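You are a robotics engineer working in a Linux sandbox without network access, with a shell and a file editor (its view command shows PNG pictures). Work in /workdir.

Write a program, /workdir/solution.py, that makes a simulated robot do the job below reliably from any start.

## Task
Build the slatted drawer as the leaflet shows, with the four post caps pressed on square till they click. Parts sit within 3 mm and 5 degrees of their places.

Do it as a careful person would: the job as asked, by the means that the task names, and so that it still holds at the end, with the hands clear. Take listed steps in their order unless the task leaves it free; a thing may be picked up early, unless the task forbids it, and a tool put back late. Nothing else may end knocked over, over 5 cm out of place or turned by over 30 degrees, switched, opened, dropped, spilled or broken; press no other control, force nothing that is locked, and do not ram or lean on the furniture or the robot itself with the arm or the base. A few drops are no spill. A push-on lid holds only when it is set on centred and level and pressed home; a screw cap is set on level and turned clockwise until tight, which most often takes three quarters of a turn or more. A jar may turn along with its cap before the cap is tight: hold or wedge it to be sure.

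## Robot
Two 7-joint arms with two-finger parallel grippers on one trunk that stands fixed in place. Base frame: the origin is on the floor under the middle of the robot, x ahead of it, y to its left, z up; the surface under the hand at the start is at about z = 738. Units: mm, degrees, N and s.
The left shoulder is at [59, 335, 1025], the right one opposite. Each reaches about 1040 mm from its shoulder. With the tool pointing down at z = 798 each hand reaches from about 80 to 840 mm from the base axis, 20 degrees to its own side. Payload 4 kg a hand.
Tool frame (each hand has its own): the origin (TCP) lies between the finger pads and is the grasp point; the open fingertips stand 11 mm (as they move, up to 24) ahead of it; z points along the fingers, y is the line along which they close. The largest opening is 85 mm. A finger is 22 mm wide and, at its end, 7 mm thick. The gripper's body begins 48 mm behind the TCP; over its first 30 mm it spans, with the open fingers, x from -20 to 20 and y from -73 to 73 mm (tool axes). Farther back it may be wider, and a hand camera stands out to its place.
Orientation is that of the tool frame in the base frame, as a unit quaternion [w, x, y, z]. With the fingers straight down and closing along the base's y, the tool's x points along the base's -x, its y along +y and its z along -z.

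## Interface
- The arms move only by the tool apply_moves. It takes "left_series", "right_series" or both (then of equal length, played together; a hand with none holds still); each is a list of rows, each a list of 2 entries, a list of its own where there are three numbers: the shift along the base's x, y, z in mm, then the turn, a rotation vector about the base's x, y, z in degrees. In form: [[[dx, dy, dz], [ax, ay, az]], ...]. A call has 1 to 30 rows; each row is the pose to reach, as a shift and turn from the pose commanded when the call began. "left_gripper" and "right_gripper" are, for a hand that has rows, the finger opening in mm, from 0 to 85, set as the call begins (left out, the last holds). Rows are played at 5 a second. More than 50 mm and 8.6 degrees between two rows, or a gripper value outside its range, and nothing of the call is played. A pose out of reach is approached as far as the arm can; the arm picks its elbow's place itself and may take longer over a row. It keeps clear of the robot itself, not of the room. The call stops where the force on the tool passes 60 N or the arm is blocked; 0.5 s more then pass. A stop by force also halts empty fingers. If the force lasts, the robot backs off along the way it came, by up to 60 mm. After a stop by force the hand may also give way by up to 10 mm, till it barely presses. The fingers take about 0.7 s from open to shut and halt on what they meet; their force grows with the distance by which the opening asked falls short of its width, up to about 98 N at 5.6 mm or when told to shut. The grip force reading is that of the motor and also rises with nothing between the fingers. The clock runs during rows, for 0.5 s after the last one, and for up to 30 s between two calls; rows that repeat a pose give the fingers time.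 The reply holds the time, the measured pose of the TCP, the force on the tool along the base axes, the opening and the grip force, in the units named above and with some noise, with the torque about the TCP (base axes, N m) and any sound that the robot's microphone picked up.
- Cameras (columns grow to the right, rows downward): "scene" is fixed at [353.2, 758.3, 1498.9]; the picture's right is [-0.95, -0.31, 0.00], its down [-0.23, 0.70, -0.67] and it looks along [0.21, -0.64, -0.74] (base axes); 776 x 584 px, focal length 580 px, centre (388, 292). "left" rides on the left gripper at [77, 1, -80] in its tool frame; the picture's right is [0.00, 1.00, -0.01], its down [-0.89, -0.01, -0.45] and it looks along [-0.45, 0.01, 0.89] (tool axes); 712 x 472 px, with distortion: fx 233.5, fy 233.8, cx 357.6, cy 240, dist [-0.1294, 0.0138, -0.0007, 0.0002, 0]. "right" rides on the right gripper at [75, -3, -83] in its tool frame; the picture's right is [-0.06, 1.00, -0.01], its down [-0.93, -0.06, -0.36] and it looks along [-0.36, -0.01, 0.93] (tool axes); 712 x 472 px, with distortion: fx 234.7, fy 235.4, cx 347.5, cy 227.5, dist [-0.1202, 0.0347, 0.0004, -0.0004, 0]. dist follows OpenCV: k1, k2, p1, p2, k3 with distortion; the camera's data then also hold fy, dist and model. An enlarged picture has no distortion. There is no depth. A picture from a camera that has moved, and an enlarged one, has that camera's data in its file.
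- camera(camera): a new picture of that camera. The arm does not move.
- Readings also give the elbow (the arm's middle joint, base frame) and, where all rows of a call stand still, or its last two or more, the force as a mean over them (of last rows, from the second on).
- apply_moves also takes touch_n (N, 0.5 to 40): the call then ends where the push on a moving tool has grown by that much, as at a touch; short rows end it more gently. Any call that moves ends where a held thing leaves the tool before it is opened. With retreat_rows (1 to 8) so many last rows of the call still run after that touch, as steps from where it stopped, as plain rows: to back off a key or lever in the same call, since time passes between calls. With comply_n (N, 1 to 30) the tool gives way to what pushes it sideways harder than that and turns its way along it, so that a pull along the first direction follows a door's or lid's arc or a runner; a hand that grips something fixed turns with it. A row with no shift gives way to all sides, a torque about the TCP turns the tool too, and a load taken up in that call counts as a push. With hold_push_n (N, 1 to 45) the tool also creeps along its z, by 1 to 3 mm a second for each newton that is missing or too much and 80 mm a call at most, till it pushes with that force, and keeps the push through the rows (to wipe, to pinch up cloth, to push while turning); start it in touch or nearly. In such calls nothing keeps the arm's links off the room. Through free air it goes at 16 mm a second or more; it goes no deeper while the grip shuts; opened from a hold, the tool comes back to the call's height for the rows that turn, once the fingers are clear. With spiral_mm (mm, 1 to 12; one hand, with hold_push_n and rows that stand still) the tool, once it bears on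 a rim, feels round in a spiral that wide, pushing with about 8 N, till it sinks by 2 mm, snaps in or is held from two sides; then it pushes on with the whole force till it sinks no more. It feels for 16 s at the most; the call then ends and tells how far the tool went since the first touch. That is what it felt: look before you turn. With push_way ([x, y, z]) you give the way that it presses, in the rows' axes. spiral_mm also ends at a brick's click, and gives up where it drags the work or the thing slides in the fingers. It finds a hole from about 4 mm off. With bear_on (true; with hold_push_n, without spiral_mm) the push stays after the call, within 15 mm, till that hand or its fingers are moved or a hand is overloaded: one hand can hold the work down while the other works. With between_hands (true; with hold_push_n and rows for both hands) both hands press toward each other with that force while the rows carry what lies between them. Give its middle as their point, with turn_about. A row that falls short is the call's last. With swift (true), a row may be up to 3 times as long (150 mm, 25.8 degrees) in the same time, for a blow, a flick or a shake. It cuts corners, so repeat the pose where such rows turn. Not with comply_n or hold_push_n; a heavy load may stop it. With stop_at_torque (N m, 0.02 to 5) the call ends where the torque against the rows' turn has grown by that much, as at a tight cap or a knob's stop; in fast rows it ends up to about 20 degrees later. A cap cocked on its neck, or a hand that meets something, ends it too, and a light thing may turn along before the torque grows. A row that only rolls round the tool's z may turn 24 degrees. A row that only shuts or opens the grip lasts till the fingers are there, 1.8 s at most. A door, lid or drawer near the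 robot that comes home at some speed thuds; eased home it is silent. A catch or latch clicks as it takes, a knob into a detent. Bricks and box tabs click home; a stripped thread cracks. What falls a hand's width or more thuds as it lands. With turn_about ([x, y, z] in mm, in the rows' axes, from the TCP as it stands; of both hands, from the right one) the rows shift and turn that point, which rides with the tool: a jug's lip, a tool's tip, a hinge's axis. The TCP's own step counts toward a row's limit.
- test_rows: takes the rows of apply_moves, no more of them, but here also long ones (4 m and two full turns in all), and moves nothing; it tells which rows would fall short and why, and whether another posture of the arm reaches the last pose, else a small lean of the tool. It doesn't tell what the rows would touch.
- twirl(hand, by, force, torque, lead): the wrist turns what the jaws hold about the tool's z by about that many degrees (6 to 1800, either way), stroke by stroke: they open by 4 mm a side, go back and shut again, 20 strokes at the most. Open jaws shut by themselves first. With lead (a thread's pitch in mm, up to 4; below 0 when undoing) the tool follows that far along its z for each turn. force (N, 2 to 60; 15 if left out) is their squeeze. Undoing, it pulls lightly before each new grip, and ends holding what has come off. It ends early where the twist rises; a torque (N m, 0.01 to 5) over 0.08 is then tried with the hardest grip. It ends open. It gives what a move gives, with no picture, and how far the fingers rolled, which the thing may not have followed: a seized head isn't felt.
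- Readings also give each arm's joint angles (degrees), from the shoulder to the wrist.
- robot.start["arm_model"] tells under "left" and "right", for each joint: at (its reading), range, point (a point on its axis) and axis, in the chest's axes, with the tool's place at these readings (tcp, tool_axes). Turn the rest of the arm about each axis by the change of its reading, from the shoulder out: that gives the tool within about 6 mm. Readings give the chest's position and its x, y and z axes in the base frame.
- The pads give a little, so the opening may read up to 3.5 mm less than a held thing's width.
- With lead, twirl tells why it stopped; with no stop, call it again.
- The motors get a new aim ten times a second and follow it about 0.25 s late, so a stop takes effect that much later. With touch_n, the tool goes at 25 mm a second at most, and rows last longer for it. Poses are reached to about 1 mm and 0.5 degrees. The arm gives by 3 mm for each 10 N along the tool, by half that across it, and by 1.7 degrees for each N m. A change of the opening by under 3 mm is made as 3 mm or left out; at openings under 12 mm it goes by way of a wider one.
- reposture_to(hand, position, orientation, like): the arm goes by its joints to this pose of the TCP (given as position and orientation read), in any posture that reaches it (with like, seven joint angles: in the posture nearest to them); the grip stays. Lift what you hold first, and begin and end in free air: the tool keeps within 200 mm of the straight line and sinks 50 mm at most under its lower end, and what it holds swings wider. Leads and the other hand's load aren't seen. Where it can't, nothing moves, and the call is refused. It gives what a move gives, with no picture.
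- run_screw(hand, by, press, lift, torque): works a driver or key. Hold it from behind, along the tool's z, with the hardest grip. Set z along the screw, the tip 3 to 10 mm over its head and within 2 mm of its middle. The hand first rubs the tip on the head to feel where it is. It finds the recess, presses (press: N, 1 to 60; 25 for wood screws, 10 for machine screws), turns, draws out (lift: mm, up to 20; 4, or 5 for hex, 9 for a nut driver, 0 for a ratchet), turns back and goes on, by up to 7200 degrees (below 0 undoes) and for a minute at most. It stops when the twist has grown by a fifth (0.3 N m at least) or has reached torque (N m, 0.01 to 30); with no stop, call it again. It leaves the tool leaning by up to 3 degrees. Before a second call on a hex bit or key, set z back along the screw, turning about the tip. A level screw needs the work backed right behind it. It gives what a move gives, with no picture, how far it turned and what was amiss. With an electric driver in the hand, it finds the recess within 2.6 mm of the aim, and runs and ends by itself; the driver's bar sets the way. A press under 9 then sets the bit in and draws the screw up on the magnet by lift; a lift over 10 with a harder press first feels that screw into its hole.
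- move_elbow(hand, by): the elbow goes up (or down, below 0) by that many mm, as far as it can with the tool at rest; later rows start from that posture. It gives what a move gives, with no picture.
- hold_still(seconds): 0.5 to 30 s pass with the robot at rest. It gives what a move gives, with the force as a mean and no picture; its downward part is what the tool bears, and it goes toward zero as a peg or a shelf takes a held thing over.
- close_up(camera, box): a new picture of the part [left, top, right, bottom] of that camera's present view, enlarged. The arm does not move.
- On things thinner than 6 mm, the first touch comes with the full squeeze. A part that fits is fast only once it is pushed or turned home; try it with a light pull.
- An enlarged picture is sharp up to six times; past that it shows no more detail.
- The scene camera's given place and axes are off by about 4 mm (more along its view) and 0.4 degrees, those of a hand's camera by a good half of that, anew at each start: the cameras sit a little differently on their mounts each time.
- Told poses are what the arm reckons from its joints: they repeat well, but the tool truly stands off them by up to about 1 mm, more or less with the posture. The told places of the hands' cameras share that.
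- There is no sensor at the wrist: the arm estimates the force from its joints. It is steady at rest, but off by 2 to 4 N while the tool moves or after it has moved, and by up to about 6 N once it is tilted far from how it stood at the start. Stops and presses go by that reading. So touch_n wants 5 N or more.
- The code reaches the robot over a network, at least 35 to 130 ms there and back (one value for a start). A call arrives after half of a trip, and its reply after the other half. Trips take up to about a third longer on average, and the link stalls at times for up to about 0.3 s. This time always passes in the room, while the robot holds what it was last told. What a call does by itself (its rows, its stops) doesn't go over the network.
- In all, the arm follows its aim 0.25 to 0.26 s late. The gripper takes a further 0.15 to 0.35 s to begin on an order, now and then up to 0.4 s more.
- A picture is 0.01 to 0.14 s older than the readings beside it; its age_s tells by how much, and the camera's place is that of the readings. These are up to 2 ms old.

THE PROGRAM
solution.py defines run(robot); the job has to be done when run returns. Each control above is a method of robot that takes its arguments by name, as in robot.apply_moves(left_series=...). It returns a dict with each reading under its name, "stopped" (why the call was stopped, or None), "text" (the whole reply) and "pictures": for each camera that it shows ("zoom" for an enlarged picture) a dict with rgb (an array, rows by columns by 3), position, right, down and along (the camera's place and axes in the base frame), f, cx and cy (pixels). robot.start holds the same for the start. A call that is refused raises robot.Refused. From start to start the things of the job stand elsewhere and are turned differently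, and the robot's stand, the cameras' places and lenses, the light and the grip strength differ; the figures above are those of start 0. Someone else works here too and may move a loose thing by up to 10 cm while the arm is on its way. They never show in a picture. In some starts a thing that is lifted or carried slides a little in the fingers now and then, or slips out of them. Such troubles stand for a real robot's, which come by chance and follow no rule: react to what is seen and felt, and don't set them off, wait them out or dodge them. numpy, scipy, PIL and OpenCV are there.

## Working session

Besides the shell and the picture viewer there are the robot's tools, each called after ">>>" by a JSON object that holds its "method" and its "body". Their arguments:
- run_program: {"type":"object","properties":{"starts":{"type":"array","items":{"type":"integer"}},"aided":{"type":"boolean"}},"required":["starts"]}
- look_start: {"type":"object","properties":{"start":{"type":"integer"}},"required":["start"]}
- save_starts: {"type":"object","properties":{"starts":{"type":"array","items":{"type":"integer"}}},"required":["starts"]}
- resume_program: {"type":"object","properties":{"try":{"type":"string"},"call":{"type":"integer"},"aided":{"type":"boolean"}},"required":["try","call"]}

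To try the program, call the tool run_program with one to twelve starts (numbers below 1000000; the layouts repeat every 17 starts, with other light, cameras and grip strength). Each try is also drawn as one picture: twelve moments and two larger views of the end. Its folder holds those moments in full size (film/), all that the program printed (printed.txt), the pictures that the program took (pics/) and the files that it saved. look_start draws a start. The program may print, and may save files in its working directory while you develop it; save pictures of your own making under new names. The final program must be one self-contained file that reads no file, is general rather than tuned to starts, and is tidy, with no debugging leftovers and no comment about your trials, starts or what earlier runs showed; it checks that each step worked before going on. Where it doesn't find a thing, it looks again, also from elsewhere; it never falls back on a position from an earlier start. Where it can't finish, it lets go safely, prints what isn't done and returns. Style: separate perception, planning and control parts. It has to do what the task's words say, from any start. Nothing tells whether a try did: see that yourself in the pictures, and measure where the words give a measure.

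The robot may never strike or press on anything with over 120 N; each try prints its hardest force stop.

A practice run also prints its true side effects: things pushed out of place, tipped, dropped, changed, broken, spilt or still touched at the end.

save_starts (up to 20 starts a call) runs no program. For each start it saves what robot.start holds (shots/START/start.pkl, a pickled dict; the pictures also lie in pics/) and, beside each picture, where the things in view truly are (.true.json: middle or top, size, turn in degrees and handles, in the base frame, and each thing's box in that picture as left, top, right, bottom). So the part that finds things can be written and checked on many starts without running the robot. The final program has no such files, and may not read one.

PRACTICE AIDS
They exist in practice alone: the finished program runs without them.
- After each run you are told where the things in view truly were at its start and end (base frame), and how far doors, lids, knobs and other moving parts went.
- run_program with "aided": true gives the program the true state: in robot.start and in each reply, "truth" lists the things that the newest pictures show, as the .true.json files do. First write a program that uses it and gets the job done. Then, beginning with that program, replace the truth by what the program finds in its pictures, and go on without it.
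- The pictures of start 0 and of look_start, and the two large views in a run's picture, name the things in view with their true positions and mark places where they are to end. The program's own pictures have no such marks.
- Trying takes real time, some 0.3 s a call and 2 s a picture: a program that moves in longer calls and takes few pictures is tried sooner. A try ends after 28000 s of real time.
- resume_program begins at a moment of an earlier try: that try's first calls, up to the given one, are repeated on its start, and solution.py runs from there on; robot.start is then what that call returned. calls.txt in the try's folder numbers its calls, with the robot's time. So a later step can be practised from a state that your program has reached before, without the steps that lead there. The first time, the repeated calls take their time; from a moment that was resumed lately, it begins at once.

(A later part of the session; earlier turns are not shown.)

```bash
cd /workdir && cat src/g_job.py
```

```text
# ======================================================================================
# The job
# ======================================================================================

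SURVEY_HEIGHT = 1070.0
SURVEY = [(440, 520), (440, 380), (440, 235), (440, 90), (590, 110), (600, 250), (600, 390), (580, 520)]
SURVEY_CHANGES = [(0, 0, 0), (45, -65, 25), (-35, -35, -25)]    # x, y and spin, for looking from elsewhere
NUDGES = [(0, 0), (0, 0), (1.5, 0), (-1.5, 0), (0, 1.5), (0, -1.5), (3, 0), (-3, 0), (0, 3), (0, -3)]
MOST_SETBACKS = 6       # in a row, with no further part built


def surroundings(body, margin=(40, 45, 0)):
    """The corners of the space round a body that a close look should take in."""
    return Box(body.bounds().pose, body.bounds().half + margin).corners()


class Builder:
    def __init__(self, robot):
        self.hands = [Hand(robot, "left"), Hand(robot, "right")]
        self.scene = Scene()
        self.steps = []
        self.survey_changes = itertools.cycle(SURVEY_CHANGES)
        self.rack_home = None       # where the short rack stood, while it is slid nearer
        self.rack_tries = 3         # how often sliding it back may still hold the job up

    def partner(self, hand):
        return self.hands[hand is self.hands[0]]

    def loads(self):
        return [hand.load for hand in self.hands if hand.load]

    def load_planner(self, hand):
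        return Planner(self.scene, [hand], hand.load.kind, [hand.hold()])

    # ---- Getting about ----

    def travel(self, hand, goal, opening=None):
        """Takes a hand over everything on the table to `goal`, with the other hand out of the way."""
        self.park(self.partner(hand))
        self.go(hand, goal, opening)

    def go(self, hand, goal, opening=None):
        scene, other = self.scene, self.partner(hand)
        hull = Solid.hand(max(hand.gap, opening or 0), hand.load)
        room = room_of(scene.bodies + ([other.held()] if other.load else []), other.boxes())
        floor = scene.table + 150 * scene.scale
        route = plan_route(hand.arm, hand.aim, goal, hand.joints[6], hull, room, floor)
        hand.follow(route, opening)

    def park(self, hand):
        pose = tool_pose((SURVEY[0][0], hand.arm.sign * SURVEY[0][1], SURVEY_HEIGHT), -90 * hand.arm.sign)
        if difference(hand.aim, pose)[0] > 10:
            self.go(hand, pose, None if hand.load else 30)
            hand.relax()

    # ---- Looking round ----

    def survey(self):
        """Pictures of the whole table, from other places than the last time."""
        views, (ahead, aside, spin) = [], next(self.survey_changes)
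        for hand, (x, y) in itertools.product(self.hands, SURVEY):
            sign = hand.arm.sign
            pose = tool_pose((x + ahead, sign * (y + aside), SURVEY_HEIGHT), sign * (spin - 90))
            self.travel(hand, hand.arm.clamp(pose))
            views.append(hand.look(None, hand.held().boxes() if hand.load else ()))
        return views

    def feel_bottom(self):
        """Touches the bottom's top face with shut fingers, and returns its height."""
        bottom = self.scene.bottom
        spots = [bottom.pose @ upright(-35 * np.cos(np.radians(spin)), 0, fingertip(0), spin) @ frame(rotation=FINGERS_DOWN)
                 for spin in (0, 180)]
        hand, pose = min(itertools.product(self.hands, spots), key=lambda pair: pair[0].arm.strain(pair[1]))
        self.travel(hand, raised(pose, 30), 0)
        views = [hand.look()]
        if not hand.feel(raised(pose, -20), 6, 2):
            raise Trouble("the drawer bottom is not where it was seen")
        top = hand.pose[2, 3] - fingertip(0)
        hand.follow([raised(pose, 60)])
        return top, views

    def views_round(self, hand, place, height, points=None):
        """Pictures from four sides of a place, from `height` over it."""
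        sign, views = hand.arm.sign, []
        out = unit((place - hand.arm.shoulder) * (X + Y))
        aside = np.cross(Z, out)
        for spin, lean in ((-125, -10 * aside), (-80, 25 * sign * out - 15 * aside),
                           (0, -28 * aside), (125, -10 * aside)):
            pose = tool_pose(place + height * Z, heading(out) + sign * spin, lean)
            self.travel(hand, hand.arm.clamp(pose), 30)
            views.append(hand.look(points))
        return views

    def views_round_bottom(self, hand, height):
        bottom = self.scene.bottom
        corners = np.vstack([body.bounds().corners() for body in self.scene.group(bottom)])
        return self.views_round(hand, bottom.pose[:3, 3], height, corners)

    def get_bearings(self):
        """Measures the bottom, the cameras and the table's height, then finds all other things."""
        scene = self.scene = Scene()
        for hand in self.hands:
            hand.mount = Mount()
            self.park(hand)
        views = self.survey()
        bottom = find_bottom(views, scene.table, scene.scale, 12, 0.06)
        if bottom is None:
            raise Trouble("the drawer bottom was not found")
        scene.set_bottom(bottom)
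        scene.bodies += filter(None, [find_leaflet(views, scene.table)])
        for hand in self.hands[::-1]:
            views += self.views_round_bottom(hand, 170)
        top, near = self.feel_bottom()
        if not scene.calibrate(views + near, [hand.mount for hand in self.hands], top):
            raise Trouble("the drawer bottom could not be measured")
        scene.take_stock(views)
        self.steps = building_steps(scene.bottom)

    # ---- Taking parts ----

    def seize(self, hand, part, grip):
        """Looks closely at a part and grips it. Returns the part as it lies in the tool frame."""
        scene = self.scene
        reach_in = part.top() - part.pose[2, 3] - GRIP_FLOOR[part.kind] * scene.scale
        over, views = hand.arm.clamp(raised(part.pose @ grip.pose, reach_in + LOOK)), []
        if not scene.in_sight(part, (over @ hand.camera)[:3, 3]):
            views = self.views_round(hand, part.middle(), scene.table + 185 - part.middle()[2], surroundings(part))
        self.travel(hand, over, grip.opening)
        views.append(hand.look(surroundings(part)))
        if not (scene.track(part, views) and scene.pinpoint(part, views)):
            raise Trouble(f"a {part.kind} is not where it was seen")
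        if not scene.grooves_agree(part, views):
            raise Trouble("a post's grooves face another way than it seemed")
        hand.follow([raised(part.pose @ grip.pose, reach_in + 5)])
        load = hand.clasp(part, grip)
        scene.move([part], hand.pose @ inverse(grip.pose) @ inverse(part.pose))
        return load

    def draw_out(self, hand, spot):
        """Lifts the held part until it is free of `spot`."""
        seated = hand.load.at(spot.pose) if spot else hand.held()
        for force in (25, 40):
            rise = seated.foot() + clear_height(spot) - hand.held().foot()
            if rise < 3 or not hand.feel(raised(hand.aim, rise), force, 5):
                return
        raise Trouble(f"a {hand.load.kind} is stuck")

    def pick(self, hand, part, grip):
        hand.load = self.seize(hand, part, grip)
        self.scene.forget([part])
        self.draw_out(hand, part.spot)

    def let_go(self, hand):
        hand.load = None
        hand.set_fingers(hand.grip.opening)
        hand.follow([hand.arm.clamp(raised(hand.aim, 50))])

    def examine(self, hand):
        """The other hand looks from the side at how a held board has slid or turned in the fingers."""
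        if hand.load.kind not in BOARDS:
            return
        other, own = self.partner(hand), inverse(hand.load.pose)
        options = [(*meeting([hand.arm, other.arm], [own, view], self.scene.table + MEETING_HEIGHT), view)
                   for view in side_views(hand.held(), hand.pads())]
        strain, pose, view = min(options, key=lambda option: option[0])
        if not np.isfinite(strain):
            return
        self.travel(hand, pose @ own)
        self.go(other, pose @ view)
        held = hand.held()
        views = [other.look(surroundings(held, 40), hand.boxes())]
        motion = slide_in_fingers(held, hand.pads(), views)
        DEBUG("  examine", round(strain, 1), MOTION(motion, held), SHOW(views, [held], motion), CHECK(held.at(motion @ held.pose)))
        hand.load.pose = inverse(hand.pose) @ motion @ held.pose

    # ---- Putting parts in ----

    def sight(self, hand, spot):
        """Measures where `spot` and the held part are. Returns whether that part is in doubt."""
        held = hand.held()
        view = hand.look(np.vstack([held.bounds().corners(), surroundings(held.at(spot.pose))]))
        motion, doubtful = shift_in_fingers(held, hand.pads(), view)
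        hand.load.pose = inverse(hand.pose) @ motion @ held.pose
        if held.kind == CAP and hole_on_top(hand.held(), [view]):
            hand.load = hand.load.turned(180 * X)
            raise Trouble("a cap is held upside down")
        if spot.base and not self.scene.track(spot.base, [view], [hand.held()]):
            raise Trouble(f"the {spot.base.kind} is not where it was seen")
        return doubtful

    def lower(self, hand, spot, nudge):
        """Feels the held part down into `spot`, and returns whether it went all the way in."""
        seated = shifted(spot.pose, hand.pads()[:3, :2] @ nudge) @ inverse(hand.load.pose)
        radii, height = [1.2] if spot.kind in BOARDS else [1.5, 2.3, 3.2], np.inf
        hand.follow([raised(seated, clear_height(spot) - 3)])
        while True:
            hand.feel(raised(seated, -9), 6, 3)
            before, height = height, hand.held().pose[2, 3] - spot.pose[2, 3]
            DEBUG("  sunk", spot.kind, nudge, radii, "to", round(height, 1), np.round(hand.pose[:2, 3] - seated[:2, 3], 1), hand.reading("ft_force"))
            if height < 4.5:
                return True
            if height > before - 2:
                if not radii or (spot.kind in BOARDS and height > 1.3 * TAB):
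                    return False
                hand.wiggle(radii.pop(0))

    def insert(self, hand, spot):
        """Lines the held part up over its spot and feels it in."""
        for attempt, nudge in enumerate(NUDGES):
            self.travel(hand, raised(spot.pose, clear_height(spot)) @ inverse(hand.load.pose))
            doubtful = self.sight(hand, spot)
            if (attempt or not doubtful) and self.lower(hand, spot, nudge):
                return
            self.draw_out(hand, spot)
            self.examine(hand)
            if not np.isfinite(self.load_planner(hand).transfer(hand.held(), spot).cost):
                break
        raise Trouble(f"a {spot.kind} does not go in")

    def put(self, hand, spot, seat):
        """Puts the held part in `spot`, lets go and checks how it stands."""
        scene = self.scene
        hand.clicked = False
        self.insert(hand, spot)
        home = seat and (spot.kind != CAP or hand.press())
        part = Body(spot.kind, spot.pose, scene.scale, spot)
        scene.bodies.append(part)
        self.let_go(hand)
        views = [hand.look(surroundings(part))]
        stands = scene.track(part, views) and scene.confirm(part, views)
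        if home and scene.grooves_agree(part, views):
            scene.built[seat] = part
        if not stands:
            raise Trouble(f"a {part.kind} does not stand as it was put")

    def press_home(self, cap):
        """Presses on a cap's top with shut fingers."""
        top = cap.pose[:3, 3] + CAP_HEIGHT * cap.scale * Z
        poses = [(hand.arm.strain(raised(pose, 30)) + abs(lean), hand, pose)
                 for hand, spin, lean in itertools.product(self.hands, range(0, 360, 30), (0, 12, -12, 24, -24))
                 for pose in [tool_pose(top, spin, lean * turn(spin * Z) @ X) @ frame(-fingertip(0) * Z)]]
        _, hand, pose = min(poses, key=lambda option: option[0])
        self.travel(hand, raised(pose, 30), 0)
        hand.clicked = False
        hand.feel(raised(pose, -6), 6, 3)
        clicked = hand.press()
        hand.follow([raised(pose, 30)])
        if not clicked:
            raise Trouble("a cap does not click")

    def transfer(self, way):
        DEBUG("TRANSFER", way.part.kind, way.hand and way.hand.side, "tilt", way.grip and round(angle_between(way.grip.pose[:3, 2], -Z) * np.sign(way.grip.pose[2, 0] + 1e-9)), "cost", round(way.cost, 1), "seat" if way.seat else "stopover", np.round(way.spot.local[:3, 3]))
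        if way.hand is None:
            if way.part.kind == CAP:
                self.press_home(way.part)
            self.scene.built[way.seat] = way.part
            return
        ends = [pose @ way.grip.pose for pose in (way.part.pose, way.spot.pose)]
        try:
            if not way.hand.load:
                self.pick(way.hand, way.part, way.grip)
            self.put(way.hand, way.spot, way.seat)
        except Trouble:
            self.scene.mishaps += ends
            raise

    # ---- Parts that fell, or that turned in the fingers ----

    def seek(self, kind, views):
        """Looks closely at what, in `views`, may be a fallen part. Returns whether it was one."""
        scene = self.scene
        for suspect in scene.suspects(kind, views)[:3]:
            place = suspect.middle()
            close = self.views_round(self.hands[int(place[1] < 0)], place, scene.table + 185 - place[2])
            if any(scene.admit(part, close) for part in scene.suspects(kind, close, [suspect])[:2]):
                return True
        return False

    def close_in(self, hand, part, grip, blinds=()):
        """Comes at a part along the fingers, looking twice, and takes it."""
        self.go(hand, hand.arm.clamp(backed(part.pose @ grip.pose, STANDOFF)), grip.opening)
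        views = [hand.look(surroundings(part, 25), blinds)]
        hand.follow([backed(part.pose @ grip.pose, 48)])
        views.append(hand.look(surroundings(part, 25), blinds))
        seen, support = fit_stray(part, views, self.scene.apart_from([part]), (3, 3, 3, 2, 2, 2), (8, 8, 8, 0, 0, 0))
        DEBUG("  close in", part.kind, round(support, 2), TWIST(inverse(part.pose @ grip.pose) @ seen.pose @ grip.pose), CHECK(part, part.pose @ grip.pose), CHECK(seen, part.pose @ grip.pose), SHOW(views, [seen], np.eye(4)))
        try:
            if support < 0.55:
                raise Trouble(f"a {part.kind} is not where it was thought to be")
            hand.follow([backed(seen.pose @ grip.pose, 36)])
            load = hand.clasp(seen, grip)
        except Trouble:
            hand.withdraw(grip.opening, 45)
            raise
        hand.load = min(load.ways_up(), key=lambda way: way.pose[2, 2])

    def retrieve(self, stray):
        """Picks a fallen part up and puts it in or by. False if the fingers can't get at it yet."""
        way = Relay(self.scene, self.hands, stray, self.open_seats(stray.kind)).pick_up()
        if way:
            hand, grip = way
            self.park(self.partner(hand))
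            self.close_in(hand, stray, grip)
            self.scene.forget([stray])
            self.draw_out(hand, None)
            self.unload(hand, self.open_seats(stray.kind))
        elif drag := plan_drag(self.scene, self.hands, stray):
            self.drag(*drag)
            raise Trouble(f"a {stray.kind} lay where the fingers could not close on it")
        return bool(way)

    def drag(self, hand, path):
        """Sets shut fingers on a part, or behind it, and takes it along over the table."""
        DEBUG("DRAG", hand.side, np.round(path[0][:3, 3]), np.round(path[-1][:3, 3]), len(path), round(angle_between(path[0][:3, 2], -Z)))
        self.travel(hand, raised(path[0], 25), 0)
        on_top = hand.feel(raised(path[0], -5), 5)
        manner = dict(hold_push_n=6, push_way=[0, 0, -1]) if on_top else dict(touch_n=7)
        hand.play(subdivide([raised(pose, hand.aim[2, 3] - pose[2, 3]) for pose in path], 6, 2)[1:], **manner)
        DEBUG("  dragged", on_top, np.round(hand.pose[:3, 3] - path[-1][:3, 3]), hand.reading("ft_force"))
        hand.aim = hand.pose
        hand.follow([hand.arm.clamp(raised(hand.aim, 40))])

    def hand_over(self, giver, seats):
        """The other hand takes the part that `giver` holds."""
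        taker, hold = self.partner(giver), giver.hold()
        relay = Relay(self.scene, self.hands, giver.held(), seats)
        way = relay.hand_over(giver, hold, 1) or relay.hand_over(giver, hold, 2)
        if not way:
            raise Trouble(f"a {giver.load.kind} cannot be held so that it goes in")
        grip, pose = way
        DEBUG("HANDOVER", giver.load.kind, giver.side, np.round(pose[:3, 3]), round(angle_between(hold.pose[:3, 2], grip.pose[:3, 2])))
        self.travel(giver, pose @ hold.pose)
        self.close_in(taker, giver.held(), grip, giver.boxes())
        giver.withdraw(hold.opening, STANDOFF)

    def lay_down(self, hand):
        """Lays the held part on the freest place of the table."""
        scene, near = self.scene, np.array([480, 150 * hand.arm.sign])
        places = [place for radius in (125, 90, 60, 30) for place in scene.free_places(near, radius, 1)]
        pose = tool_pose((0, 0, 0), -90 * hand.arm.sign) @ inverse(hand.pads()) @ hand.pose
        hung = hand.load.at(pose @ hand.load.pose)
        pose = shifted(pose, [*[*places, near][0] - hung.middle()[:2], scene.table - hung.foot()])
        self.travel(hand, hand.arm.clamp(raised(pose, 130)))
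        hand.feel(raised(pose, -10), 7)
        self.let_go(hand)

    # ---- Making room ----

    def free_caps(self):
        for cap in self.scene.loose(CAP):
            if way := way_out_for(cap, self.scene, self.hands):
                self.transfer(way)

    def racked(self, kind):
        return [part for part in self.supply(kind) if part.base and part.base.kind == SHORT_RACK]

    def slide_rack(self, motions):
        """Slides the short rack over the table by a part that stands in it."""
        scene = self.scene
        way = cheapest(Planner(scene, self.hands, part.kind).transfer(part, Spot(part.kind, None, motions[-1] @ part.pose, 0))
                       for part in self.racked(SHORT)[:1] or self.racked(DIVIDER))
        if not way:
            raise Trouble("the rack cannot be slid")
        hand, handle, rack = way.hand, way.part, way.part.base
        DEBUG("SLIDE", way.cost, MOTION(motions[-1], rack))
        self.seize(hand, handle, way.grip)
        start = hand.aim
        stopped = hand.play([motion @ start for motion in motions], touch_n=14)
        scene.move(scene.group(rack), hand.aim @ inverse(start))
        self.let_go(hand)
        if not scene.track_led(rack, handle, [hand.look(surroundings(rack))]) or stopped:
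            raise Trouble("the rack did not slide to where it should")

    def fetch_rack(self):
        """Brings the short rack nearer, if its farthest part is out of reach."""
        parts = self.racked(SHORT) + self.racked(DIVIDER)
        if len(parts) == KIT[SHORT] + KIT[DIVIDER]:
            if motions := slide_nearer(self.scene, self.hands, max(parts, key=lambda part: part.pose[0, 3])):
                self.rack_home = parts[0].base.pose if self.rack_home is None else self.rack_home
                self.slide_rack(motions)

    def return_rack(self):
        parts = self.racked(SHORT) + self.racked(DIVIDER)
        if parts and self.rack_home is not None and self.rack_tries:
            self.rack_tries -= 1
            if motions := slide_back(self.scene, parts[0].base, self.rack_home):
                self.slide_rack(motions)
            self.rack_home = None

    def shift_divider(self, slats):
        """Moves the tall divider to another slot, where it leaves the fingers more room at `slats`."""
        def hindered(place):
            return sum(norm(slat.pose[:2, 3] - place.pose[:2, 3]) < 55 for slat in slats)

        for divider in self.racked(DIVIDER):
            planner = Planner(self.scene, self.hands, DIVIDER)
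            slots = [slot for slot in self.scene.stores(DIVIDER, None) if hindered(slot) < hindered(divider)]
            if way := cheapest(planner.transfer(divider, slot, None, 20 * hindered(slot)) for slot in slots):
                self.transfer(way)

    # ---- The leaflet's steps ----

    def supply(self, kind):
        """The loose parts of a kind: first those that wait in the drawer, then from near to far."""
        return sorted(self.scene.loose(kind), key=lambda part: (part.base is not self.scene.bottom, part.pose[0, 3]))

    def open_seats(self, kind=None):
        """The seats still to fill in the first step that isn't done."""
        left = ([seat for seat in step if seat not in self.scene.built] for step in self.steps)
        return [seat for seat in next(filter(None, left), []) if kind in (None, seat.kind)]

    def unload(self, hand, seats):
        """Takes the part that a hand holds toward one of `seats`, or else puts it by."""
        for _ in range(4 if hand.setbacks < 3 else 0):
            self.examine(hand)
            held, planner = hand.held(), self.load_planner(hand)
            ways = planner.next_transfers([held], seats) if seats and hand.setbacks < 2 else []
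            if way := ways[0] if ways else planner.put_by(held):
                self.transfer(way)
                return
            try:
                self.hand_over(hand, seats)
            except Trouble:
                if hand.load:
                    self.lay_down(hand)
                raise
            hand = self.partner(hand)
        self.lay_down(hand)
        raise Trouble(f"there is no place in reach for a {held.kind}")

    def advance(self, seats):
        """Makes the hardest of the transfers toward `seats`, while there is the most room for it."""
        kinds, ways = sorted({seat.kind for seat in seats}), []
        if SHORT in kinds:
            self.free_caps()
            self.fetch_rack()
            self.shift_divider(self.supply(SHORT)[:sum(seat.kind == SHORT for seat in seats)])
        if DIVIDER in kinds:
            self.return_rack()
        for kind in kinds:
            own = [seat for seat in seats if seat.kind == kind]
            parts = self.supply(kind)[:len(own) if kind == SHORT else None]
            ways += Planner(self.scene, self.hands, kind).next_transfers(parts, own)
        if not ways:
            raise Trouble(f"no {kinds[0]} can be taken to its place")
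        self.transfer(max(ways, key=lambda way: way.cost))

    def inspect(self):
        """Looks the drawer over from all sides; what doesn't stand right counts as not built."""
        scene = self.scene
        views = [view for hand in self.hands for view in self.views_round_bottom(hand, 235)]
        scene.track(scene.bottom, views)
        amiss = [part for part in scene.built.values() if not scene.confirm(part, views)]
        if amiss:
            raise Trouble(f"a {amiss[0].kind} does not stand right")

    def clear_hands(self):
        for hand in sorted(self.hands, key=lambda hand: bool(hand.load)):
            if hand.opening == 0 and not hand.load:
                hand.set_fingers(min(hand.gap + 14, 85))
            self.park(hand)

    def recover(self):
        """Looks the whole table over, and frees the hands of what they hold."""
        self.clear_hands()
        views = self.survey()
        self.scene.review(views)
        self.scene.take_stock(views, self.loads())
        for hand in self.hands:
            if hand.load:
                hand.setbacks += 1
                self.unload(hand, self.open_seats(hand.load.kind))
        for kind in KIT:
            while self.scene.missing(kind) and self.seek(kind, views):
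                pass

    def attempt(self):
        if self.steps:
            self.recover()
        else:
            self.get_bearings()
        while seats := self.open_seats():
            if not any(self.retrieve(stray) for stray in self.scene.strays()):
                self.advance(seats)
        self.inspect()

    def wind_up(self):
        """Puts by what the hands hold, slides the rack back and takes the hands clear."""
        for hand in self.hands:
            with suppress(Trouble):
                if hand.load:
                    self.unload(hand, [])
        for action in (self.return_rack, self.clear_hands):
            with suppress(Trouble):
                action()

    def build(self):
        """Does the job. Returns None, or the trouble that it could not get past."""
        setbacks, most_built, last = 0, 0, None
        while setbacks < MOST_SETBACKS:
            try:
                self.attempt()
                last = None
                break
            except Trouble as trouble:
                DEBUG("TROUBLE", trouble)
                setbacks = setbacks + 1 if len(self.scene.built) <= most_built else 1
                most_built, last = max(most_built, len(self.scene.built)), trouble
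        self.wind_up()
        return last


def run(robot):
    builder = Builder(robot)
    trouble = builder.build()
    if trouble:
        left = Counter(KIT) - Counter(part.kind for part in builder.scene.built.values())
        print(f"Not done: {trouble}. Not in place:", ", ".join(f"{n} x {kind}" for kind, n in left.items()))
    else:
        print("The drawer is built, and all four caps have clicked.")
    if builder.rack_home is not None:
        print("Not done: the short rack is not back in its place.")
```

```bash
cd /workdir && cat src/c_perception.py
```

```text
# ======================================================================================
# Perception
# ======================================================================================

TABLE_AREA = ((170, -780), (1010, 840))
MAP_CELL = 2.0


def ramp(value, zero, one):
    return np.clip((value - zero) / (one - zero), 0, 1)


def likeness(rgb, material):
    """How much colours look like a material, from 0 to 1, whatever the exposure."""
    log = np.log(rgb + 5)
    red, yellow = log[..., 0] - log[..., 1], log[..., 1] - log[..., 2]
    if material == "wood":
        return ramp(yellow, 0.15, 0.3) * ramp(red, -0.15, 0) * ramp(yellow - red, -0.12, 0.05)
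    if material == "red":
        return ramp(red, 0.06, 0.22) * ramp(red + yellow, 0.15, 0.35) * ramp(1.5 * red - yellow, -0.7, -0.05)
    if material == "pale":
        return ramp(red + yellow, 0.1, 0.3)
    if material == "brown":
        return ramp(red + yellow, 0.25, 0.5)
    if material == "green":
        return ramp(red, -0.1, -0.3) * ramp(yellow, 0.02, 0.15)
    if material == "drab":
        return ramp(red, 0.42, 0.28) * ramp(yellow, 0.5, 0.33)
    if material == "black":
        return ramp(red + yellow, -0.2, -0.05) * likeness(rgb, "drab")
    if material == "table":
        return ramp(red + yellow, 0.3, 0.1) * ramp(yellow, 0.25, 0.1)
    return ramp(red + yellow, -0.15, -0.02) * ramp(red + yellow, 0.6, 0.4)


def camera_pose(picture):
    axes = np.column_stack([picture[name] for name in ("right", "down", "along")])
    return frame(picture["position"], Rotation.from_matrix(axes).as_matrix())


@dataclass(eq=False)
class Mount:
    """How a hand's camera really sits, relative to the place that is told."""
    correction: np.ndarray = field(default_factory=lambda: np.eye(4))


class View:
    """An undistorted picture from a hand's camera; `blinds` are the robot's parts in its way."""

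    def __init__(self, picture, mount, blinds):
        self.rgb = cv2.GaussianBlur(np.asarray(picture["rgb"], np.float32), (0, 0), 0.6)
        self.told = camera_pose(picture)
        self.focal = picture["f"]
        self.centre = np.array([picture["cx"], picture["cy"]]) - 0.5
        self.size = np.array(self.rgb.shape[1::-1])
        self.mount, self.blinds = mount, blinds
        self._free = None

    @property
    def pose(self):
        return self.told @ self.mount.correction

    def pixels(self, points, pose=None):
        local = carry(inverse(self.pose if pose is None else pose), points)
        depth = np.maximum(local[..., 2:], 1e-3)
        return np.clip(self.centre + self.focal * local[..., :2] / depth, -9e3, 9e3)

    def at_height(self, pixels, heights):
        """Where the sight lines through `pixels` come down to `heights`."""
        pose, flat = self.pose, (pixels - self.centre) / self.focal
        rays = flat @ pose[:3, :2].T + pose[:3, 2]
        return pose[:3, 3] + rays * ((heights - pose[2, 3]) / np.minimum(rays[..., 2], -0.01))[..., None]

    def colours(self, pixels):
        return cv2.remap(self.rgb, pixels.astype(np.float32), None, cv2.INTER_LINEAR,
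                         borderMode=cv2.BORDER_REPLICATE)

    def shows(self, points, screens, pose=None):
        """Which points are in the picture and hidden neither by the robot nor by `screens`."""
        pose = self.pose if pose is None else pose
        pixels = self.pixels(points, pose)
        seen = np.all((pixels > 4) & (pixels < self.size - 5), axis=-1)
        for box in self.blinds:
            seen[seen] = ~box.hides(pose[:3, 3], points[seen], 1.0)
        for box in screens:
            seen[seen] = ~box.hides(pose[:3, 3], points[seen], -0.3)
        return seen

    def free(self, pixels):
        """1 where pixels show the room, fading to 0 at the fingers and the picture's border."""
        if self._free is None:
            grid = np.stack(np.meshgrid(*(np.arange(0, n, 8) for n in self.size)), axis=-1)
            rays = np.dstack([(grid - self.centre) / self.focal, np.ones(grid.shape[:2])])
            seen = self.shows(carry(self.pose, 400 * rays), []).astype(np.float32)
            self._free = cv2.erode(seen, np.ones((3, 3)))
        return cv2.remap(self._free, (pixels / 8).astype(np.float32), None, cv2.INTER_LINEAR)


# ---- Fitting models to the edges in pictures -----------------------------------------

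def edge_points(bodies, spacing):
    """Points along the bodies' edges: place, direction, face normals, radius, length, material."""
    rows, materials = [], []
    for body in bodies:
        rotation = body.pose[:3, :3]
        for edge in body.shape.edges:
            length = norm(edge.end - edge.start) - 3
            count = int(np.ceil(length / spacing))
            way = unit(edge.end - edge.start)
            places = edge.start + np.outer(1.5 + (np.arange(count) + 0.5) * length / count, way)
            rest = [*rotation @ way, *rotation @ edge.normals[0], *rotation @ edge.normals[1],
                    edge.radius, length / count]
            rows.append(np.hstack([carry(body.pose, places * body.scale), np.tile(rest, (count, 1))]))
            materials += [body.shape.material] * count
    return np.vstack(rows), np.array(materials)


def edge_profiles(view, pose, samples, screens, taps):
    """Scans a picture across the visible model edges, at the offsets `taps`.

    Returns, for each sample: its place, the direction of the scan, the length of edge that it
    stands for, the size of a pixel there, and the edge strength at each tap.
    """
    rows, materials = samples
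    eye = pose[:3, 3]
    sight = unit(eye - rows[:, :3])
    facing = np.stack([(rows[:, 6:9] * sight).sum(1), (rows[:, 9:12] * sight).sum(1)])
    keep = (facing.max(0) > 0.03) & (norm(np.cross(rows[:, 3:6], sight)) > 0.12)
    keep[keep] = view.shows(rows[keep, :3], screens, pose)
    if keep.sum() < 4:
        return None
    rows, materials, sight = rows[keep], materials[keep], sight[keep]
    crease = facing.min(0)[keep] > 0.03
    along, corner, radius = rows[:, 3:6], rows[:, 6:9] + rows[:, 9:12], rows[:, 12:13]
    across = np.cross(along, sight)
    length = rows[:, 13] * norm(across) * np.where(crease & (radius[:, 0] > 0), 0.35, 1)
    across = unit(across) * np.where((across * corner).sum(1) < 0, -1, 1)[:, None]
    places = rows[:, :3] + radius * (np.where(crease[:, None], unit(corner), across) - corner)

    pixel = 1 / norm(view.pixels(places + across, pose) - view.pixels(places, pose))
    scan = places[:, None] + taps[:, None] * across[:, None]
    stride = along[:, None] * np.clip(2 * pixel, 0.5, 1.2)[:, None, None]
    rgb = sum(view.colours(view.pixels(scan + k * stride, pose)) for k in (-1, 0, 1)) / 3
    step = taps[1] - taps[0]
    blur = max(np.median(pixel), 0.22) / step
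    rgb = cv2.GaussianBlur(rgb, (0, 1), 0.7 * blur)
    level = cv2.GaussianBlur(rgb.mean(axis=2), (0, 1), 8 * blur) + 20
    contrast = norm(np.gradient(rgb, axis=1)) * 2 * blur / level
    inside = np.roll(rgb, int(np.ceil(2 * blur)), axis=1)
    for material in set(materials):
        own = materials == material
        like = cv2.GaussianBlur(likeness(inside[own], material), (0, 1), 2 * blur)
        contrast[own] *= ramp(like, -0.08, 0.45)
    return places, across, length, pixel, contrast / (contrast + 0.2)


@dataclass
class Scan:
    """Edge strengths across model edges, and how the unknowns shift those edges."""
    slopes: np.ndarray
    length: np.ndarray
    pixel: np.ndarray
    strength: np.ndarray
    taps: np.ndarray

    def best_on_grid(self, reach):
        """The shift and turn, within `reach`, that lays most of the model on edges."""
        lever = np.percentile(np.abs(self.slopes[:, :6]), 95, axis=0)
        stride = max(1.0, np.median(self.pixel))
        ticks = [np.linspace(-r, r, 2 * min(int(np.ceil(r * arm / stride)), 10) + 1)
                 for r, arm in zip(reach, lever)]
        grid = np.stack(np.meshgrid(*ticks), axis=-1).reshape(-1, 6)
        step = self.taps[1] - self.taps[0]
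        some = np.unique(np.linspace(0, len(self.length) - 1, 500).astype(int))
        wide = cv2.dilate(self.strength[some], np.ones((1, int(stride / step) | 1)))
        wide = cv2.GaussianBlur(wide, (0, 1), 0.3 * stride / step)
        score = sum(length * strength.take(np.rint((grid @ slopes - self.taps[0]) / step).astype(int), mode="clip")
                    for length, strength, slopes in zip(self.length[some], wide, self.slopes[some, :6]))
        return grid[np.argmax(score * (1 - 0.02 * norm(grid / np.maximum(reach, 1e-6))))]

    def nearest_edges(self, expected, width):
        """Offset and strength of the likeliest edge near each sample's expected offset."""
        s, row = self.strength, np.arange(len(self.length))
        peaks = s[:, 1:-1] * ((s[:, 1:-1] >= s[:, :-2]) & (s[:, 1:-1] > s[:, 2:]))
        near = np.exp(-0.5 * ((self.taps[1:-1] - expected[:, None]) / width[:, None]) ** 2)
        k = np.argmax(peaks * near, axis=1) + 1
        bend = np.minimum(s[row, k - 1] - 2 * s[row, k] + s[row, k + 1], -1e-6)
        fine = np.clip(0.5 * (s[row, k - 1] - s[row, k + 1]) / bend, -0.5, 0.5)
        return self.taps[k] + fine * (self.taps[1] - self.taps[0]), peaks[row, k - 1]

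    def solve(self, so_far, prior):
        """Robust least squares. Returns the unknowns' change and spread, and the edges' support."""
        change, tolerance = np.zeros(len(prior)), np.maximum(0.55, self.pixel)
        scaled = self.slopes * prior
        for widen in (2.5, 2.0, 1.5, 1.0, 1.0):
            expected = self.slopes @ change
            offset, strength = self.nearest_edges(expected, widen * tolerance)
            miss = np.abs(offset - expected) / (widen * tolerance)
            weight = (ramp(strength, 0.1, 0.6) * np.clip(1 - (miss / 2) ** 2, 0, 1) ** 2
                      * self.length / 25 / (0.35 * tolerance) ** 2)
            spread = np.linalg.inv((scaled.T * weight) @ scaled + np.eye(len(prior)))
            change = prior * (spread @ ((scaled.T * weight) @ offset - so_far / prior))
        found = ramp(strength, 0.1, 0.3) * ramp(miss, 1.6, 0.8)
        supports = [np.average(found, weights=self.length * share + 1e-9)
                    for share in (1, self.slopes[:, 0] ** 2, self.slopes[:, 1] ** 2)]
        return change, prior * np.sqrt(np.diag(spread)), supports


@dataclass
class Fit:
    """`motion` takes the bodies to where they are seen.

    `support` is the share of their edges that was found, `firmness` the same share among the
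    edges that pin down the less certain of x and y.
    """
    motion: np.ndarray
    growth: float = 1.0
    support: float = 0.0
    firmness: float = 0.0
    spread: np.ndarray = field(default_factory=lambda: np.full(6, np.inf))
    corrections: dict = field(default_factory=dict)

    @property
    def sound(self):
        return self.support > 0.5 and self.firmness > 0.35


def twist(values):
    return frame(values[:3], turn(values[3:6]))


def twist_slopes(pose, places, across):
    """How far edges shift for each mm along and each degree about the axes of `pose`."""
    rotation = pose[:3, :3]
    return np.hstack([across @ rotation,
                      np.radians(np.cross(places - pose[:3, 3], across) @ rotation)])


def fit(bodies, views, sigma, reach=None, others=(), pivot=None, growth=0.0, mounts=()):
    """Moves `bodies`, as one, onto their edges in `views`.

    `sigma` is the doubt in their pose and `reach` the range that is searched, both as shifts
    and turns in the frame `pivot`. `others` may hide them. With `growth`, their size is fitted
    too, and so are the corrections of the cameras in `mounts`.
    """
    pivot = bodies[0].pose if pivot is None else pivot
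    wobble = 0.4 if len(views) > 1 else 0.0
    prior = np.maximum(1e-6, [*sigma, growth, *([2.5] * 3 + [0.3] * 3) * len(mounts),
                              *[wobble] * (3 * len(views))])
    unknowns = np.zeros(len(prior))
    of_mount = {mount: slice(7 + 6 * i, 13 + 6 * i) for i, mount in enumerate(mounts)}
    first = 7 + 6 * len(mounts)
    of_view = [slice(first + 3 * i, first + 3 * i + 3) for i in range(len(views))]
    spacing = np.clip(max(norm(body.bounds().half) for body in bodies) / 25, 1.5, 6)
    near = [box for other in others if norm(other.middle() - bodies[0].middle()) < 330
            for box in other.boxes()]

    def scan(span):
        motion = pivot @ twist(unknowns) @ inverse(pivot)
        moved = [Body(b.kind, motion @ b.pose, b.scale * (1 + unknowns[6])) for b in bodies]
        samples = edge_points(moved, spacing)
        screens = [box for body in moved for box in body.boxes()] + near
        step = np.clip(0.6 * min(norm(view.pose[:3, 3] - moved[0].middle()) / view.focal
                                 for view in views), max(0.15, span / 70), 0.7)
        taps, parts = np.arange(-span, span, step), []
        for view, own in zip(views, of_view):
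            mount = of_mount.get(view.mount)
            pose = shifted(view.pose @ twist(unknowns[mount]) if mount else view.pose, unknowns[own])
            profiles = edge_profiles(view, pose, samples, screens, taps)
            if profiles:
                places, across = profiles[:2]
                slopes = np.zeros((len(places), len(prior)))
                slopes[:, :6] = twist_slopes(shifted(pivot, pivot[:3, :3] @ unknowns[:3]), places, across)
                slopes[:, 6] = ((places - moved[0].pose[:3, 3]) * across).sum(1)
                slopes[:, own] = -across
                if mount:
                    slopes[:, mount] = -twist_slopes(pose, places, across)
                parts.append((slopes, *profiles[2:]))
        return Scan(*map(np.concatenate, zip(*parts)), taps) if parts else None

    if reach is not None:
        lever = max(norm(body.bounds().corners() - pivot[:3, 3]).max() for body in bodies)
        coarse = scan(4 + norm(reach[:3]) + lever * np.radians(norm(reach[3:])))
        if coarse:
            unknowns[:6] = coarse.best_on_grid(np.array(reach, float))
    for _ in range(4):
        fine = scan(7.0)
        if fine is None:
            return Fit(np.eye(4))
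        change, spread, supports = fine.solve(unknowns, prior)
        unknowns += change
        if np.abs(fine.slopes @ change).max() < 0.7:
            break
    return Fit(pivot @ twist(unknowns) @ inverse(pivot), 1 + unknowns[6],
               supports[0], min(supports), spread[:6],
               {mount: mount.correction @ twist(unknowns[own]) for mount, own in of_mount.items()})


def fit_resting(bodies, views, others, shift=6.0, yaw=4.0, height=0.7, **options):
    """Fits bodies that can only have slid and turned on what they stand on."""
    pivot = upright(*bodies[0].middle(), yaw_of(bodies[0].pose))
    return fit(bodies, views, (shift, shift, height, 0.1, 0.1, yaw),
               (shift, shift, height if height > 2 else 0, 0, 0, yaw), others, pivot, **options)


def colour_ends(board, view):
    """At how many of a board's two ends its colour is seen to stop; fractions where unclear."""
    core, eye, count = board.core(), view.pose[:3, 3], 0.0
    for side in (1, -1):
        points = carry(core.pose, np.array([(side * (core.half[0] + past), 0, height * core.half[2])
                                            for past in (-9, -6, -3, 3, 6, 9) for height in (-0.9, 0, 0.9)]))
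        seen = view.shows(points, [])
        inside = np.any([box.hides(eye, 3 * points - 2 * eye) for box in board.boxes()], axis=0)
        like = likeness(view.colours(view.pixels(points)[None])[0], board.shape.material)
        if (seen & inside).any() and (seen & ~inside).any():
            count += max(like[seen & inside].mean() - like[seen & ~inside].mean(), 0)
    return count


def fit_lengthwise(board, views, sigma, reach, others=()):
    """Fits a board from several starts along its length, as one side of an ear can pass for the other."""
    options = []
    for along in range(-18, 19, 6):
        start = frame(along * board.pose[:3, 0])
        result = fit([board.at(start @ board.pose)], views, sigma, reach, others)
        result.motion = result.motion @ start
        ends = max(colour_ends(board.at(result.motion @ board.pose), view) for view in views)
        options.append((result.support + result.firmness + ends - 0.15 * bool(along), result))
    DEBUG("  lengthwise", *["%.2f=%.2f/%.2f@%.1f" % (m, r.support, r.firmness, (inverse(board.pose) @ r.motion @ board.pose)[0, 3]) for m, r in options])
    return max(options, key=lambda option: option[0])[1]


def shift_in_fingers(part, pads, view):
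    """How a held part lies otherwise than was thought, as far as the hand's own camera can tell.

    Returns that motion, and whether a board also seems to have sunk or swung about the `pads`.
    """
    if part.kind not in BOARDS:
        result = fit([part], [view], (0.25, 0.3, 8, 0.2, 0.2, 0.2), (0, 0, 15, 0, 0, 0), (), pads)
        DEBUG("  load", part.kind, round(result.support, 2), TWIST(inverse(pads) @ result.motion @ pads), np.round(result.spread[::2], 1), SHOW([view], [part], result.motion), CHECK(part.at(result.motion @ part.pose), pads))
        return result.motion if result.support > 0.4 else np.eye(4), False
    result = fit([part], [view], (1, 0.5, 6, 0.5, 4, 0.5), (0, 0, 12, 0, 0, 0), (), pads)
    local = inverse(pads) @ result.motion @ pads
    shift, swing = local[:3, 3], turn_vector(local[:3, :3])
    DEBUG("  load", part.kind, round(result.support, 2), TWIST(local))
    if result.support < 0.7:
        return np.eye(4), True
    kept = frame(shift * Y, turn(swing * (X + Z) / 2))
    return pads @ kept @ inverse(pads), abs(swing[1]) > 3.5 or abs(shift[2]) > 9


def slide_in_fingers(board, pivot, views):
    """The motion by which a held board has slid, and swung about the y axis of `pivot`."""
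    guesses = []
    for swing in range(-40, 41, 8):
        start = pivot @ frame(rotation=turn(swing * Y)) @ inverse(pivot)
        result = fit([board.at(start @ board.pose)], views, (2, 2, 8, 1, 6, 1), (4, 0, 18, 0, 4, 0), (), pivot)
        guesses.append((result.support, result.motion @ start))
    start = max(guesses, key=lambda guess: guess[0])[1]
    result = fit_lengthwise(board.at(start @ board.pose), views, (7, 1, 2, 0.5, 2, 0.5), (7, 0, 0, 0, 0, 0))
    local = inverse(pivot) @ result.motion @ start @ pivot
    DEBUG("  side view", np.round([guess[0] for guess in guesses], 2), round(result.support, 2), TWIST(local))
    if result.support < 0.5:
        return np.eye(4)
    shift, swing = local[:3, 3], turn_vector(local[:3, :3])[1]
    # Smaller shifts and swings, and those that the pads don't allow, are the two arms' disagreement.
    kept = frame(shift * (X + Z), turn(swing * Y)) if abs(swing) > 1.2 or abs(shift[0]) > 3 else frame(shift * Z)
    return pivot @ kept @ inverse(pivot)


def groove_turn(post, views, others):
    """The quarter turn that lays the model's grooves on the notches in the post's top.

    Returns that turn and how clearly it beats the next best.
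    """
    patch = np.array([(x, y, 0) for x in (-1.5, 0, 1.5) for y in (-2, 0, 2)])
    quarters = [turn(90 * k * Z) for k in range(4)]
    spots = np.array([(patch + (9.5, y, POST_HEIGHT)) @ q.T for y in (0, 9.3) for q in quarters])
    spots = carry(post.pose, spots * post.scale)
    stud = Box.spanning((-4.7, 4.7), (-4.7, 4.7), (POST_HEIGHT, POST_HEIGHT + STUD))
    screens = [stud.placed(post.pose, post.scale)] + [other.bounds() for other in others]
    total, weights = np.zeros(4), np.full(4, 1e-6)
    for view in views:
        seen = view.shows(spots, screens)
        if seen[4:].sum() >= len(patch):
            log = np.log(view.colours(view.pixels(spots)) + 10)
            unlike = np.minimum(norm(log[:4] - np.median(log[4:][seen[4:]], axis=0)), 1.0)
            sharp = (view.focal / norm(view.pose[:3, 3] - spots[0, 0])) ** 2
            total += sharp * (unlike * seen[:4]).sum(1)
            weights += sharp * seen[:4].sum(1)
    notch = (total + 0.4e-6) / weights
    pairs = notch + np.roll(notch, -1)
    return 90 * np.argmax(pairs), np.diff(np.sort(pairs))[-1]


# ---- Finding things on the table -----------------------------------------------------

def plan_map(views, height, area, cue, tall=False):
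    """A cue's value over the plane at `height`, from the views that look most steeply on it.

    The flanks of `tall` things look like their tops, so for those all views have to agree.
    """
    xs, ys = (np.arange(low, high, MAP_CELL) for low, high in zip(*area))
    cells = np.stack([*np.meshgrid(xs, ys, indexing="ij"), np.full((len(xs), len(ys)), height)], -1)
    total, weights, agreed = np.zeros(cells.shape[:2]), np.full(cells.shape[:2], 1e-6), 1.0
    for view in views:
        pixels, sight = view.pixels(cells), view.pose[:3, 3] - cells
        free, steep = view.free(pixels), sight[..., 2] ** 2 / (sight ** 2).sum(-1)
        if free.any():
            value = cue(view.colours(pixels), view)
            total += free * steep ** 5 * value
            weights += free * steep ** 5
            if tall:
                solid = cv2.morphologyEx(value, cv2.MORPH_CLOSE, np.ones((7, 7)))
                agreed *= 1 - 0.5 * free * ramp(steep, 0.15, 0.4) * (1 - solid)
    if tall:
        agreed *= 0.3 + 0.7 * ramp(weights, 0, 0.1)
    return (agreed * total / weights).astype(np.float32), cells


def cue_for(material):
    """What tells a material from its surroundings on a plan map."""
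    def cue(rgb, view):
        some = view.rgb[::6, ::6].reshape(-1, 3)
        table = some[(likeness(some, "table") > 0.9) & (some[:, 2] > 40)]
        ratio = np.log((rgb + 5) / (np.median(table if len(table) > 50 else some, axis=0) + 5))
        red, blue = ratio[..., 0], ratio[..., 2]
        if material == "black":
            return likeness(rgb, "drab") * (ramp(blue, 0.8, -1) + ramp(red - blue, 0, 0.6)) / 2
        if material == "white":
            return likeness(rgb, material) * ramp(red, 0.1, 0.45)
        if material == "wood":
            return likeness(rgb, material) * ramp(red, -0.4, 0.9)
        return likeness(rgb, material)
    return cue


def footprint_kernel(half, yaw):
    """Weighs a turned rectangle against a border along its sides and its ends."""
    slack = max(0.0, 0.25 * (half[1] - 30))
    border = 9 + 2 * slack
    count = int((norm(half) + border) / MAP_CELL) + 2
    cells = np.stack(np.meshgrid(*[np.arange(-count, count + 1) * MAP_CELL] * 2, indexing="ij"), -1)
    beyond = np.abs(cells @ turn(yaw * Z)[:2, :2]) - half
    within = ramp(beyond, MAP_CELL / 2, -MAP_CELL / 2)
    beside = ramp(beyond, border + MAP_CELL, border) - ramp(beyond - slack, MAP_CELL / 2, -MAP_CELL / 2)
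    zones = (within[..., 0] * within[..., 1], within[..., 0] * beside[..., 1],
             beside[..., 0] * within[..., 1])
    ends = 0.5 if half[0] < 2 * half[1] else 0.25
    return sum(share * zone / zone.sum() for share, zone in zip((1, ends - 1, -ends), zones))


def footprint_peaks(values, cells, half, count, allowed=True):
    """The likeliest places and yaws of a rectangle on a plan map, best first."""
    period = 90 if np.isclose(*half) else 180
    yaws = np.arange(0, period, np.clip(np.degrees(max(3.5, half[1] / 12) / half[0]), 2, 10))
    best, best_yaw = np.full(values.shape, -np.inf, np.float32), np.zeros(values.shape)
    for yaw in yaws:
        score = cv2.filter2D(values, -1, footprint_kernel(half, yaw).astype(np.float32),
                             borderType=cv2.BORDER_REPLICATE)
        best_yaw[score > best] = yaw
        best = np.maximum(best, score)
    best = np.where(allowed, best, -np.inf)
    for _ in range(count):
        at = np.unravel_index(np.argmax(best), best.shape)
        if best[at] < 0.08:
            return
        yield cells[at], best_yaw[at]
        local = (cells - cells[at])[..., :2] @ turn(best_yaw[at] * Z)[:2, :2]
        best[np.all(np.abs(local) < half + 8, axis=-1)] = -np.inf


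def within(outline, places):
    """How far places lie inside a convex, anticlockwise outline."""
    sides = unit(np.roll(outline, -1, axis=0) - outline)
    inward = np.column_stack([-sides[:, 1], sides[:, 0]])
    return (places[..., :2] @ inward.T - (outline * inward).sum(1)).min(axis=-1)


def find_table(views, height, inside):
    """The outline of the table top that surrounds the place `inside`."""
    values, cells = plan_map(views, height, TABLE_AREA, lambda rgb, view: likeness(rgb, "table"))
    solid = cv2.morphologyEx(np.uint8(cv2.blur(values, (7, 7)) > 0.5), cv2.MORPH_OPEN, np.ones((11, 11)))
    labels = cv2.connectedComponents(solid)[1]
    around = np.unique(labels[(norm(cells[..., :2] - inside[:2]) < 300) & (labels > 0)])
    if not len(around):
        return np.array(rectangle(*np.ptp(TABLE_AREA, axis=0) / 2, *np.mean(TABLE_AREA, axis=0)))
    return cv2.convexHull(np.float32(cells[np.isin(labels, around)][:, :2]))[:, 0]


def find(model, views, known, count, outline):
    """Finds up to `count` bodies that stand as `model` does within `outline`, besides the `known`."""
    half = model.bounds().half[:2]
    crest = {POST: STUD, LONG: EAR, SHORT: EAR}.get(model.kind, 0) * model.scale
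    values, cells = plan_map(views, model.top() - crest, TABLE_AREA, cue_for(model.shape.material),
                             model.kind in (POST, DIVIDER))
    allowed = within(outline, cells) > 0
    for other in known:
        allowed &= other.bounds().distance(cells - 2 * Z) > 3
    least, plenty = (0.68, 0.8) if model.kind == CAP else (0.55, 0.68)
    found = {}
    for place, yaw in footprint_peaks(values, cells, half, 30 if model.kind == CAP else 2 * count + 10, allowed):
        for flip in (0, 90, 180, 270) if model.kind == POST else (0,):
            body = model.at(upright(*place[:2], 0, yaw + flip) @ model.pose)
            others = [other for other in (*known, *found) if not other.coincides(body)]
            result = fit_resting([body], views, others, 6, min(25, 350 / half[0]))
            body, merit = body.at(result.motion @ body.pose), result.support - 0.15 * result.spread[:2].max()
            rivals = [other for other in (*known, *found) if other.coincides(body)]
            DEBUG("find", model.kind, np.round(place), round(yaw + flip), round(result.support, 2), round(result.firmness, 2), np.round(result.spread[:2], 1))
            if merit > max([least] + [found.get(other, np.inf) for other in rivals]):
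                found = {other: found[other] for other in found if other not in rivals} | {body: merit}
        if sum(merit > plenty for merit in found.values()) >= count:
            break
    return sorted(found, key=found.get, reverse=True)[:count]


def find_bottom(views, table, scale, height_doubt, growth):
    """Finds the drawer bottom; its height and size are fitted within the given doubts."""
    values, cells = plan_map(views, table + PLATE * scale, TABLE_AREA,
                             lambda rgb, view: likeness(rgb, "wood"))
    best, best_support = None, 0.45
    for place, yaw in footprint_peaks(values, cells, scale * np.array([130, 85]), 3):
        for size in np.unique(scale + growth * np.array([-1, -0.5, 0, 0.5, 1])):
            body = Body(BOTTOM, upright(*place, yaw), size)
            result = fit_resting([body], views, (), 12, 3, height_doubt, growth=growth)
            if result.support > best_support:
                best = Body(BOTTOM, result.motion @ body.pose, size * result.growth)
                best_support = result.support
        if best_support > 0.6:
            break
    return best


def find_leaflet(views, table):
    """Finds the leaflet by its lower edge, where white paper meets the table."""
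    values, cells = plan_map(views, table + 3, ((500, -600), (1200, 700)), cue_for("white"))
    ticks = np.arange(-125, 126) * MAP_CELL
    grid = np.stack(np.meshgrid(ticks, ticks, indexing="ij"), -1)
    guesses = []
    for yaw in range(-45, 46, 3):
        back, aside = np.moveaxis(grid @ turn(yaw * Z)[:2, :2], -1, 0)
        paper = (back > 0) & (back < 14) & (np.abs(aside) < 195)
        before = (back < 0) & (back > -14) & (np.abs(aside) < 195)
        beside = (back > 0) & (back < 14) & (np.abs(np.abs(aside) - 230) < 15)
        kernel = paper / paper.sum() - 0.7 * before / before.sum() - 0.3 * beside / beside.sum()
        score = cv2.filter2D(values, -1, kernel.astype(np.float32), borderType=cv2.BORDER_REPLICATE)
        at = np.unravel_index(np.argmax(score), score.shape)
        guesses.append((score[at], upright(*cells[at], yaw)))
    score, pose = max(guesses, key=lambda guess: guess[0])
    pose = pose @ frame(rotation=turn(-LEAFLET_SLOPE * Y))
    fits = [(fit([Body(LEAFLET, pose, size)], views, (6, 20, 6, 2, 3, 2), (3, 20, 3, 0, 0, 0), growth=0.02), size)
            for size in (0.94, 0.97, 1.0, 1.03, 1.06)]
    result, size = max(fits, key=lambda pair: pair[0].support)
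    DEBUG("leaflet", round(float(score), 2), np.round([f.support for f, _ in fits], 2), round(size * result.growth, 2), round(angle_between((result.motion @ pose)[:3, 2], Z), 1))
    return Body(LEAFLET, result.motion @ pose, size * result.growth) if score > 0.3 else None
```

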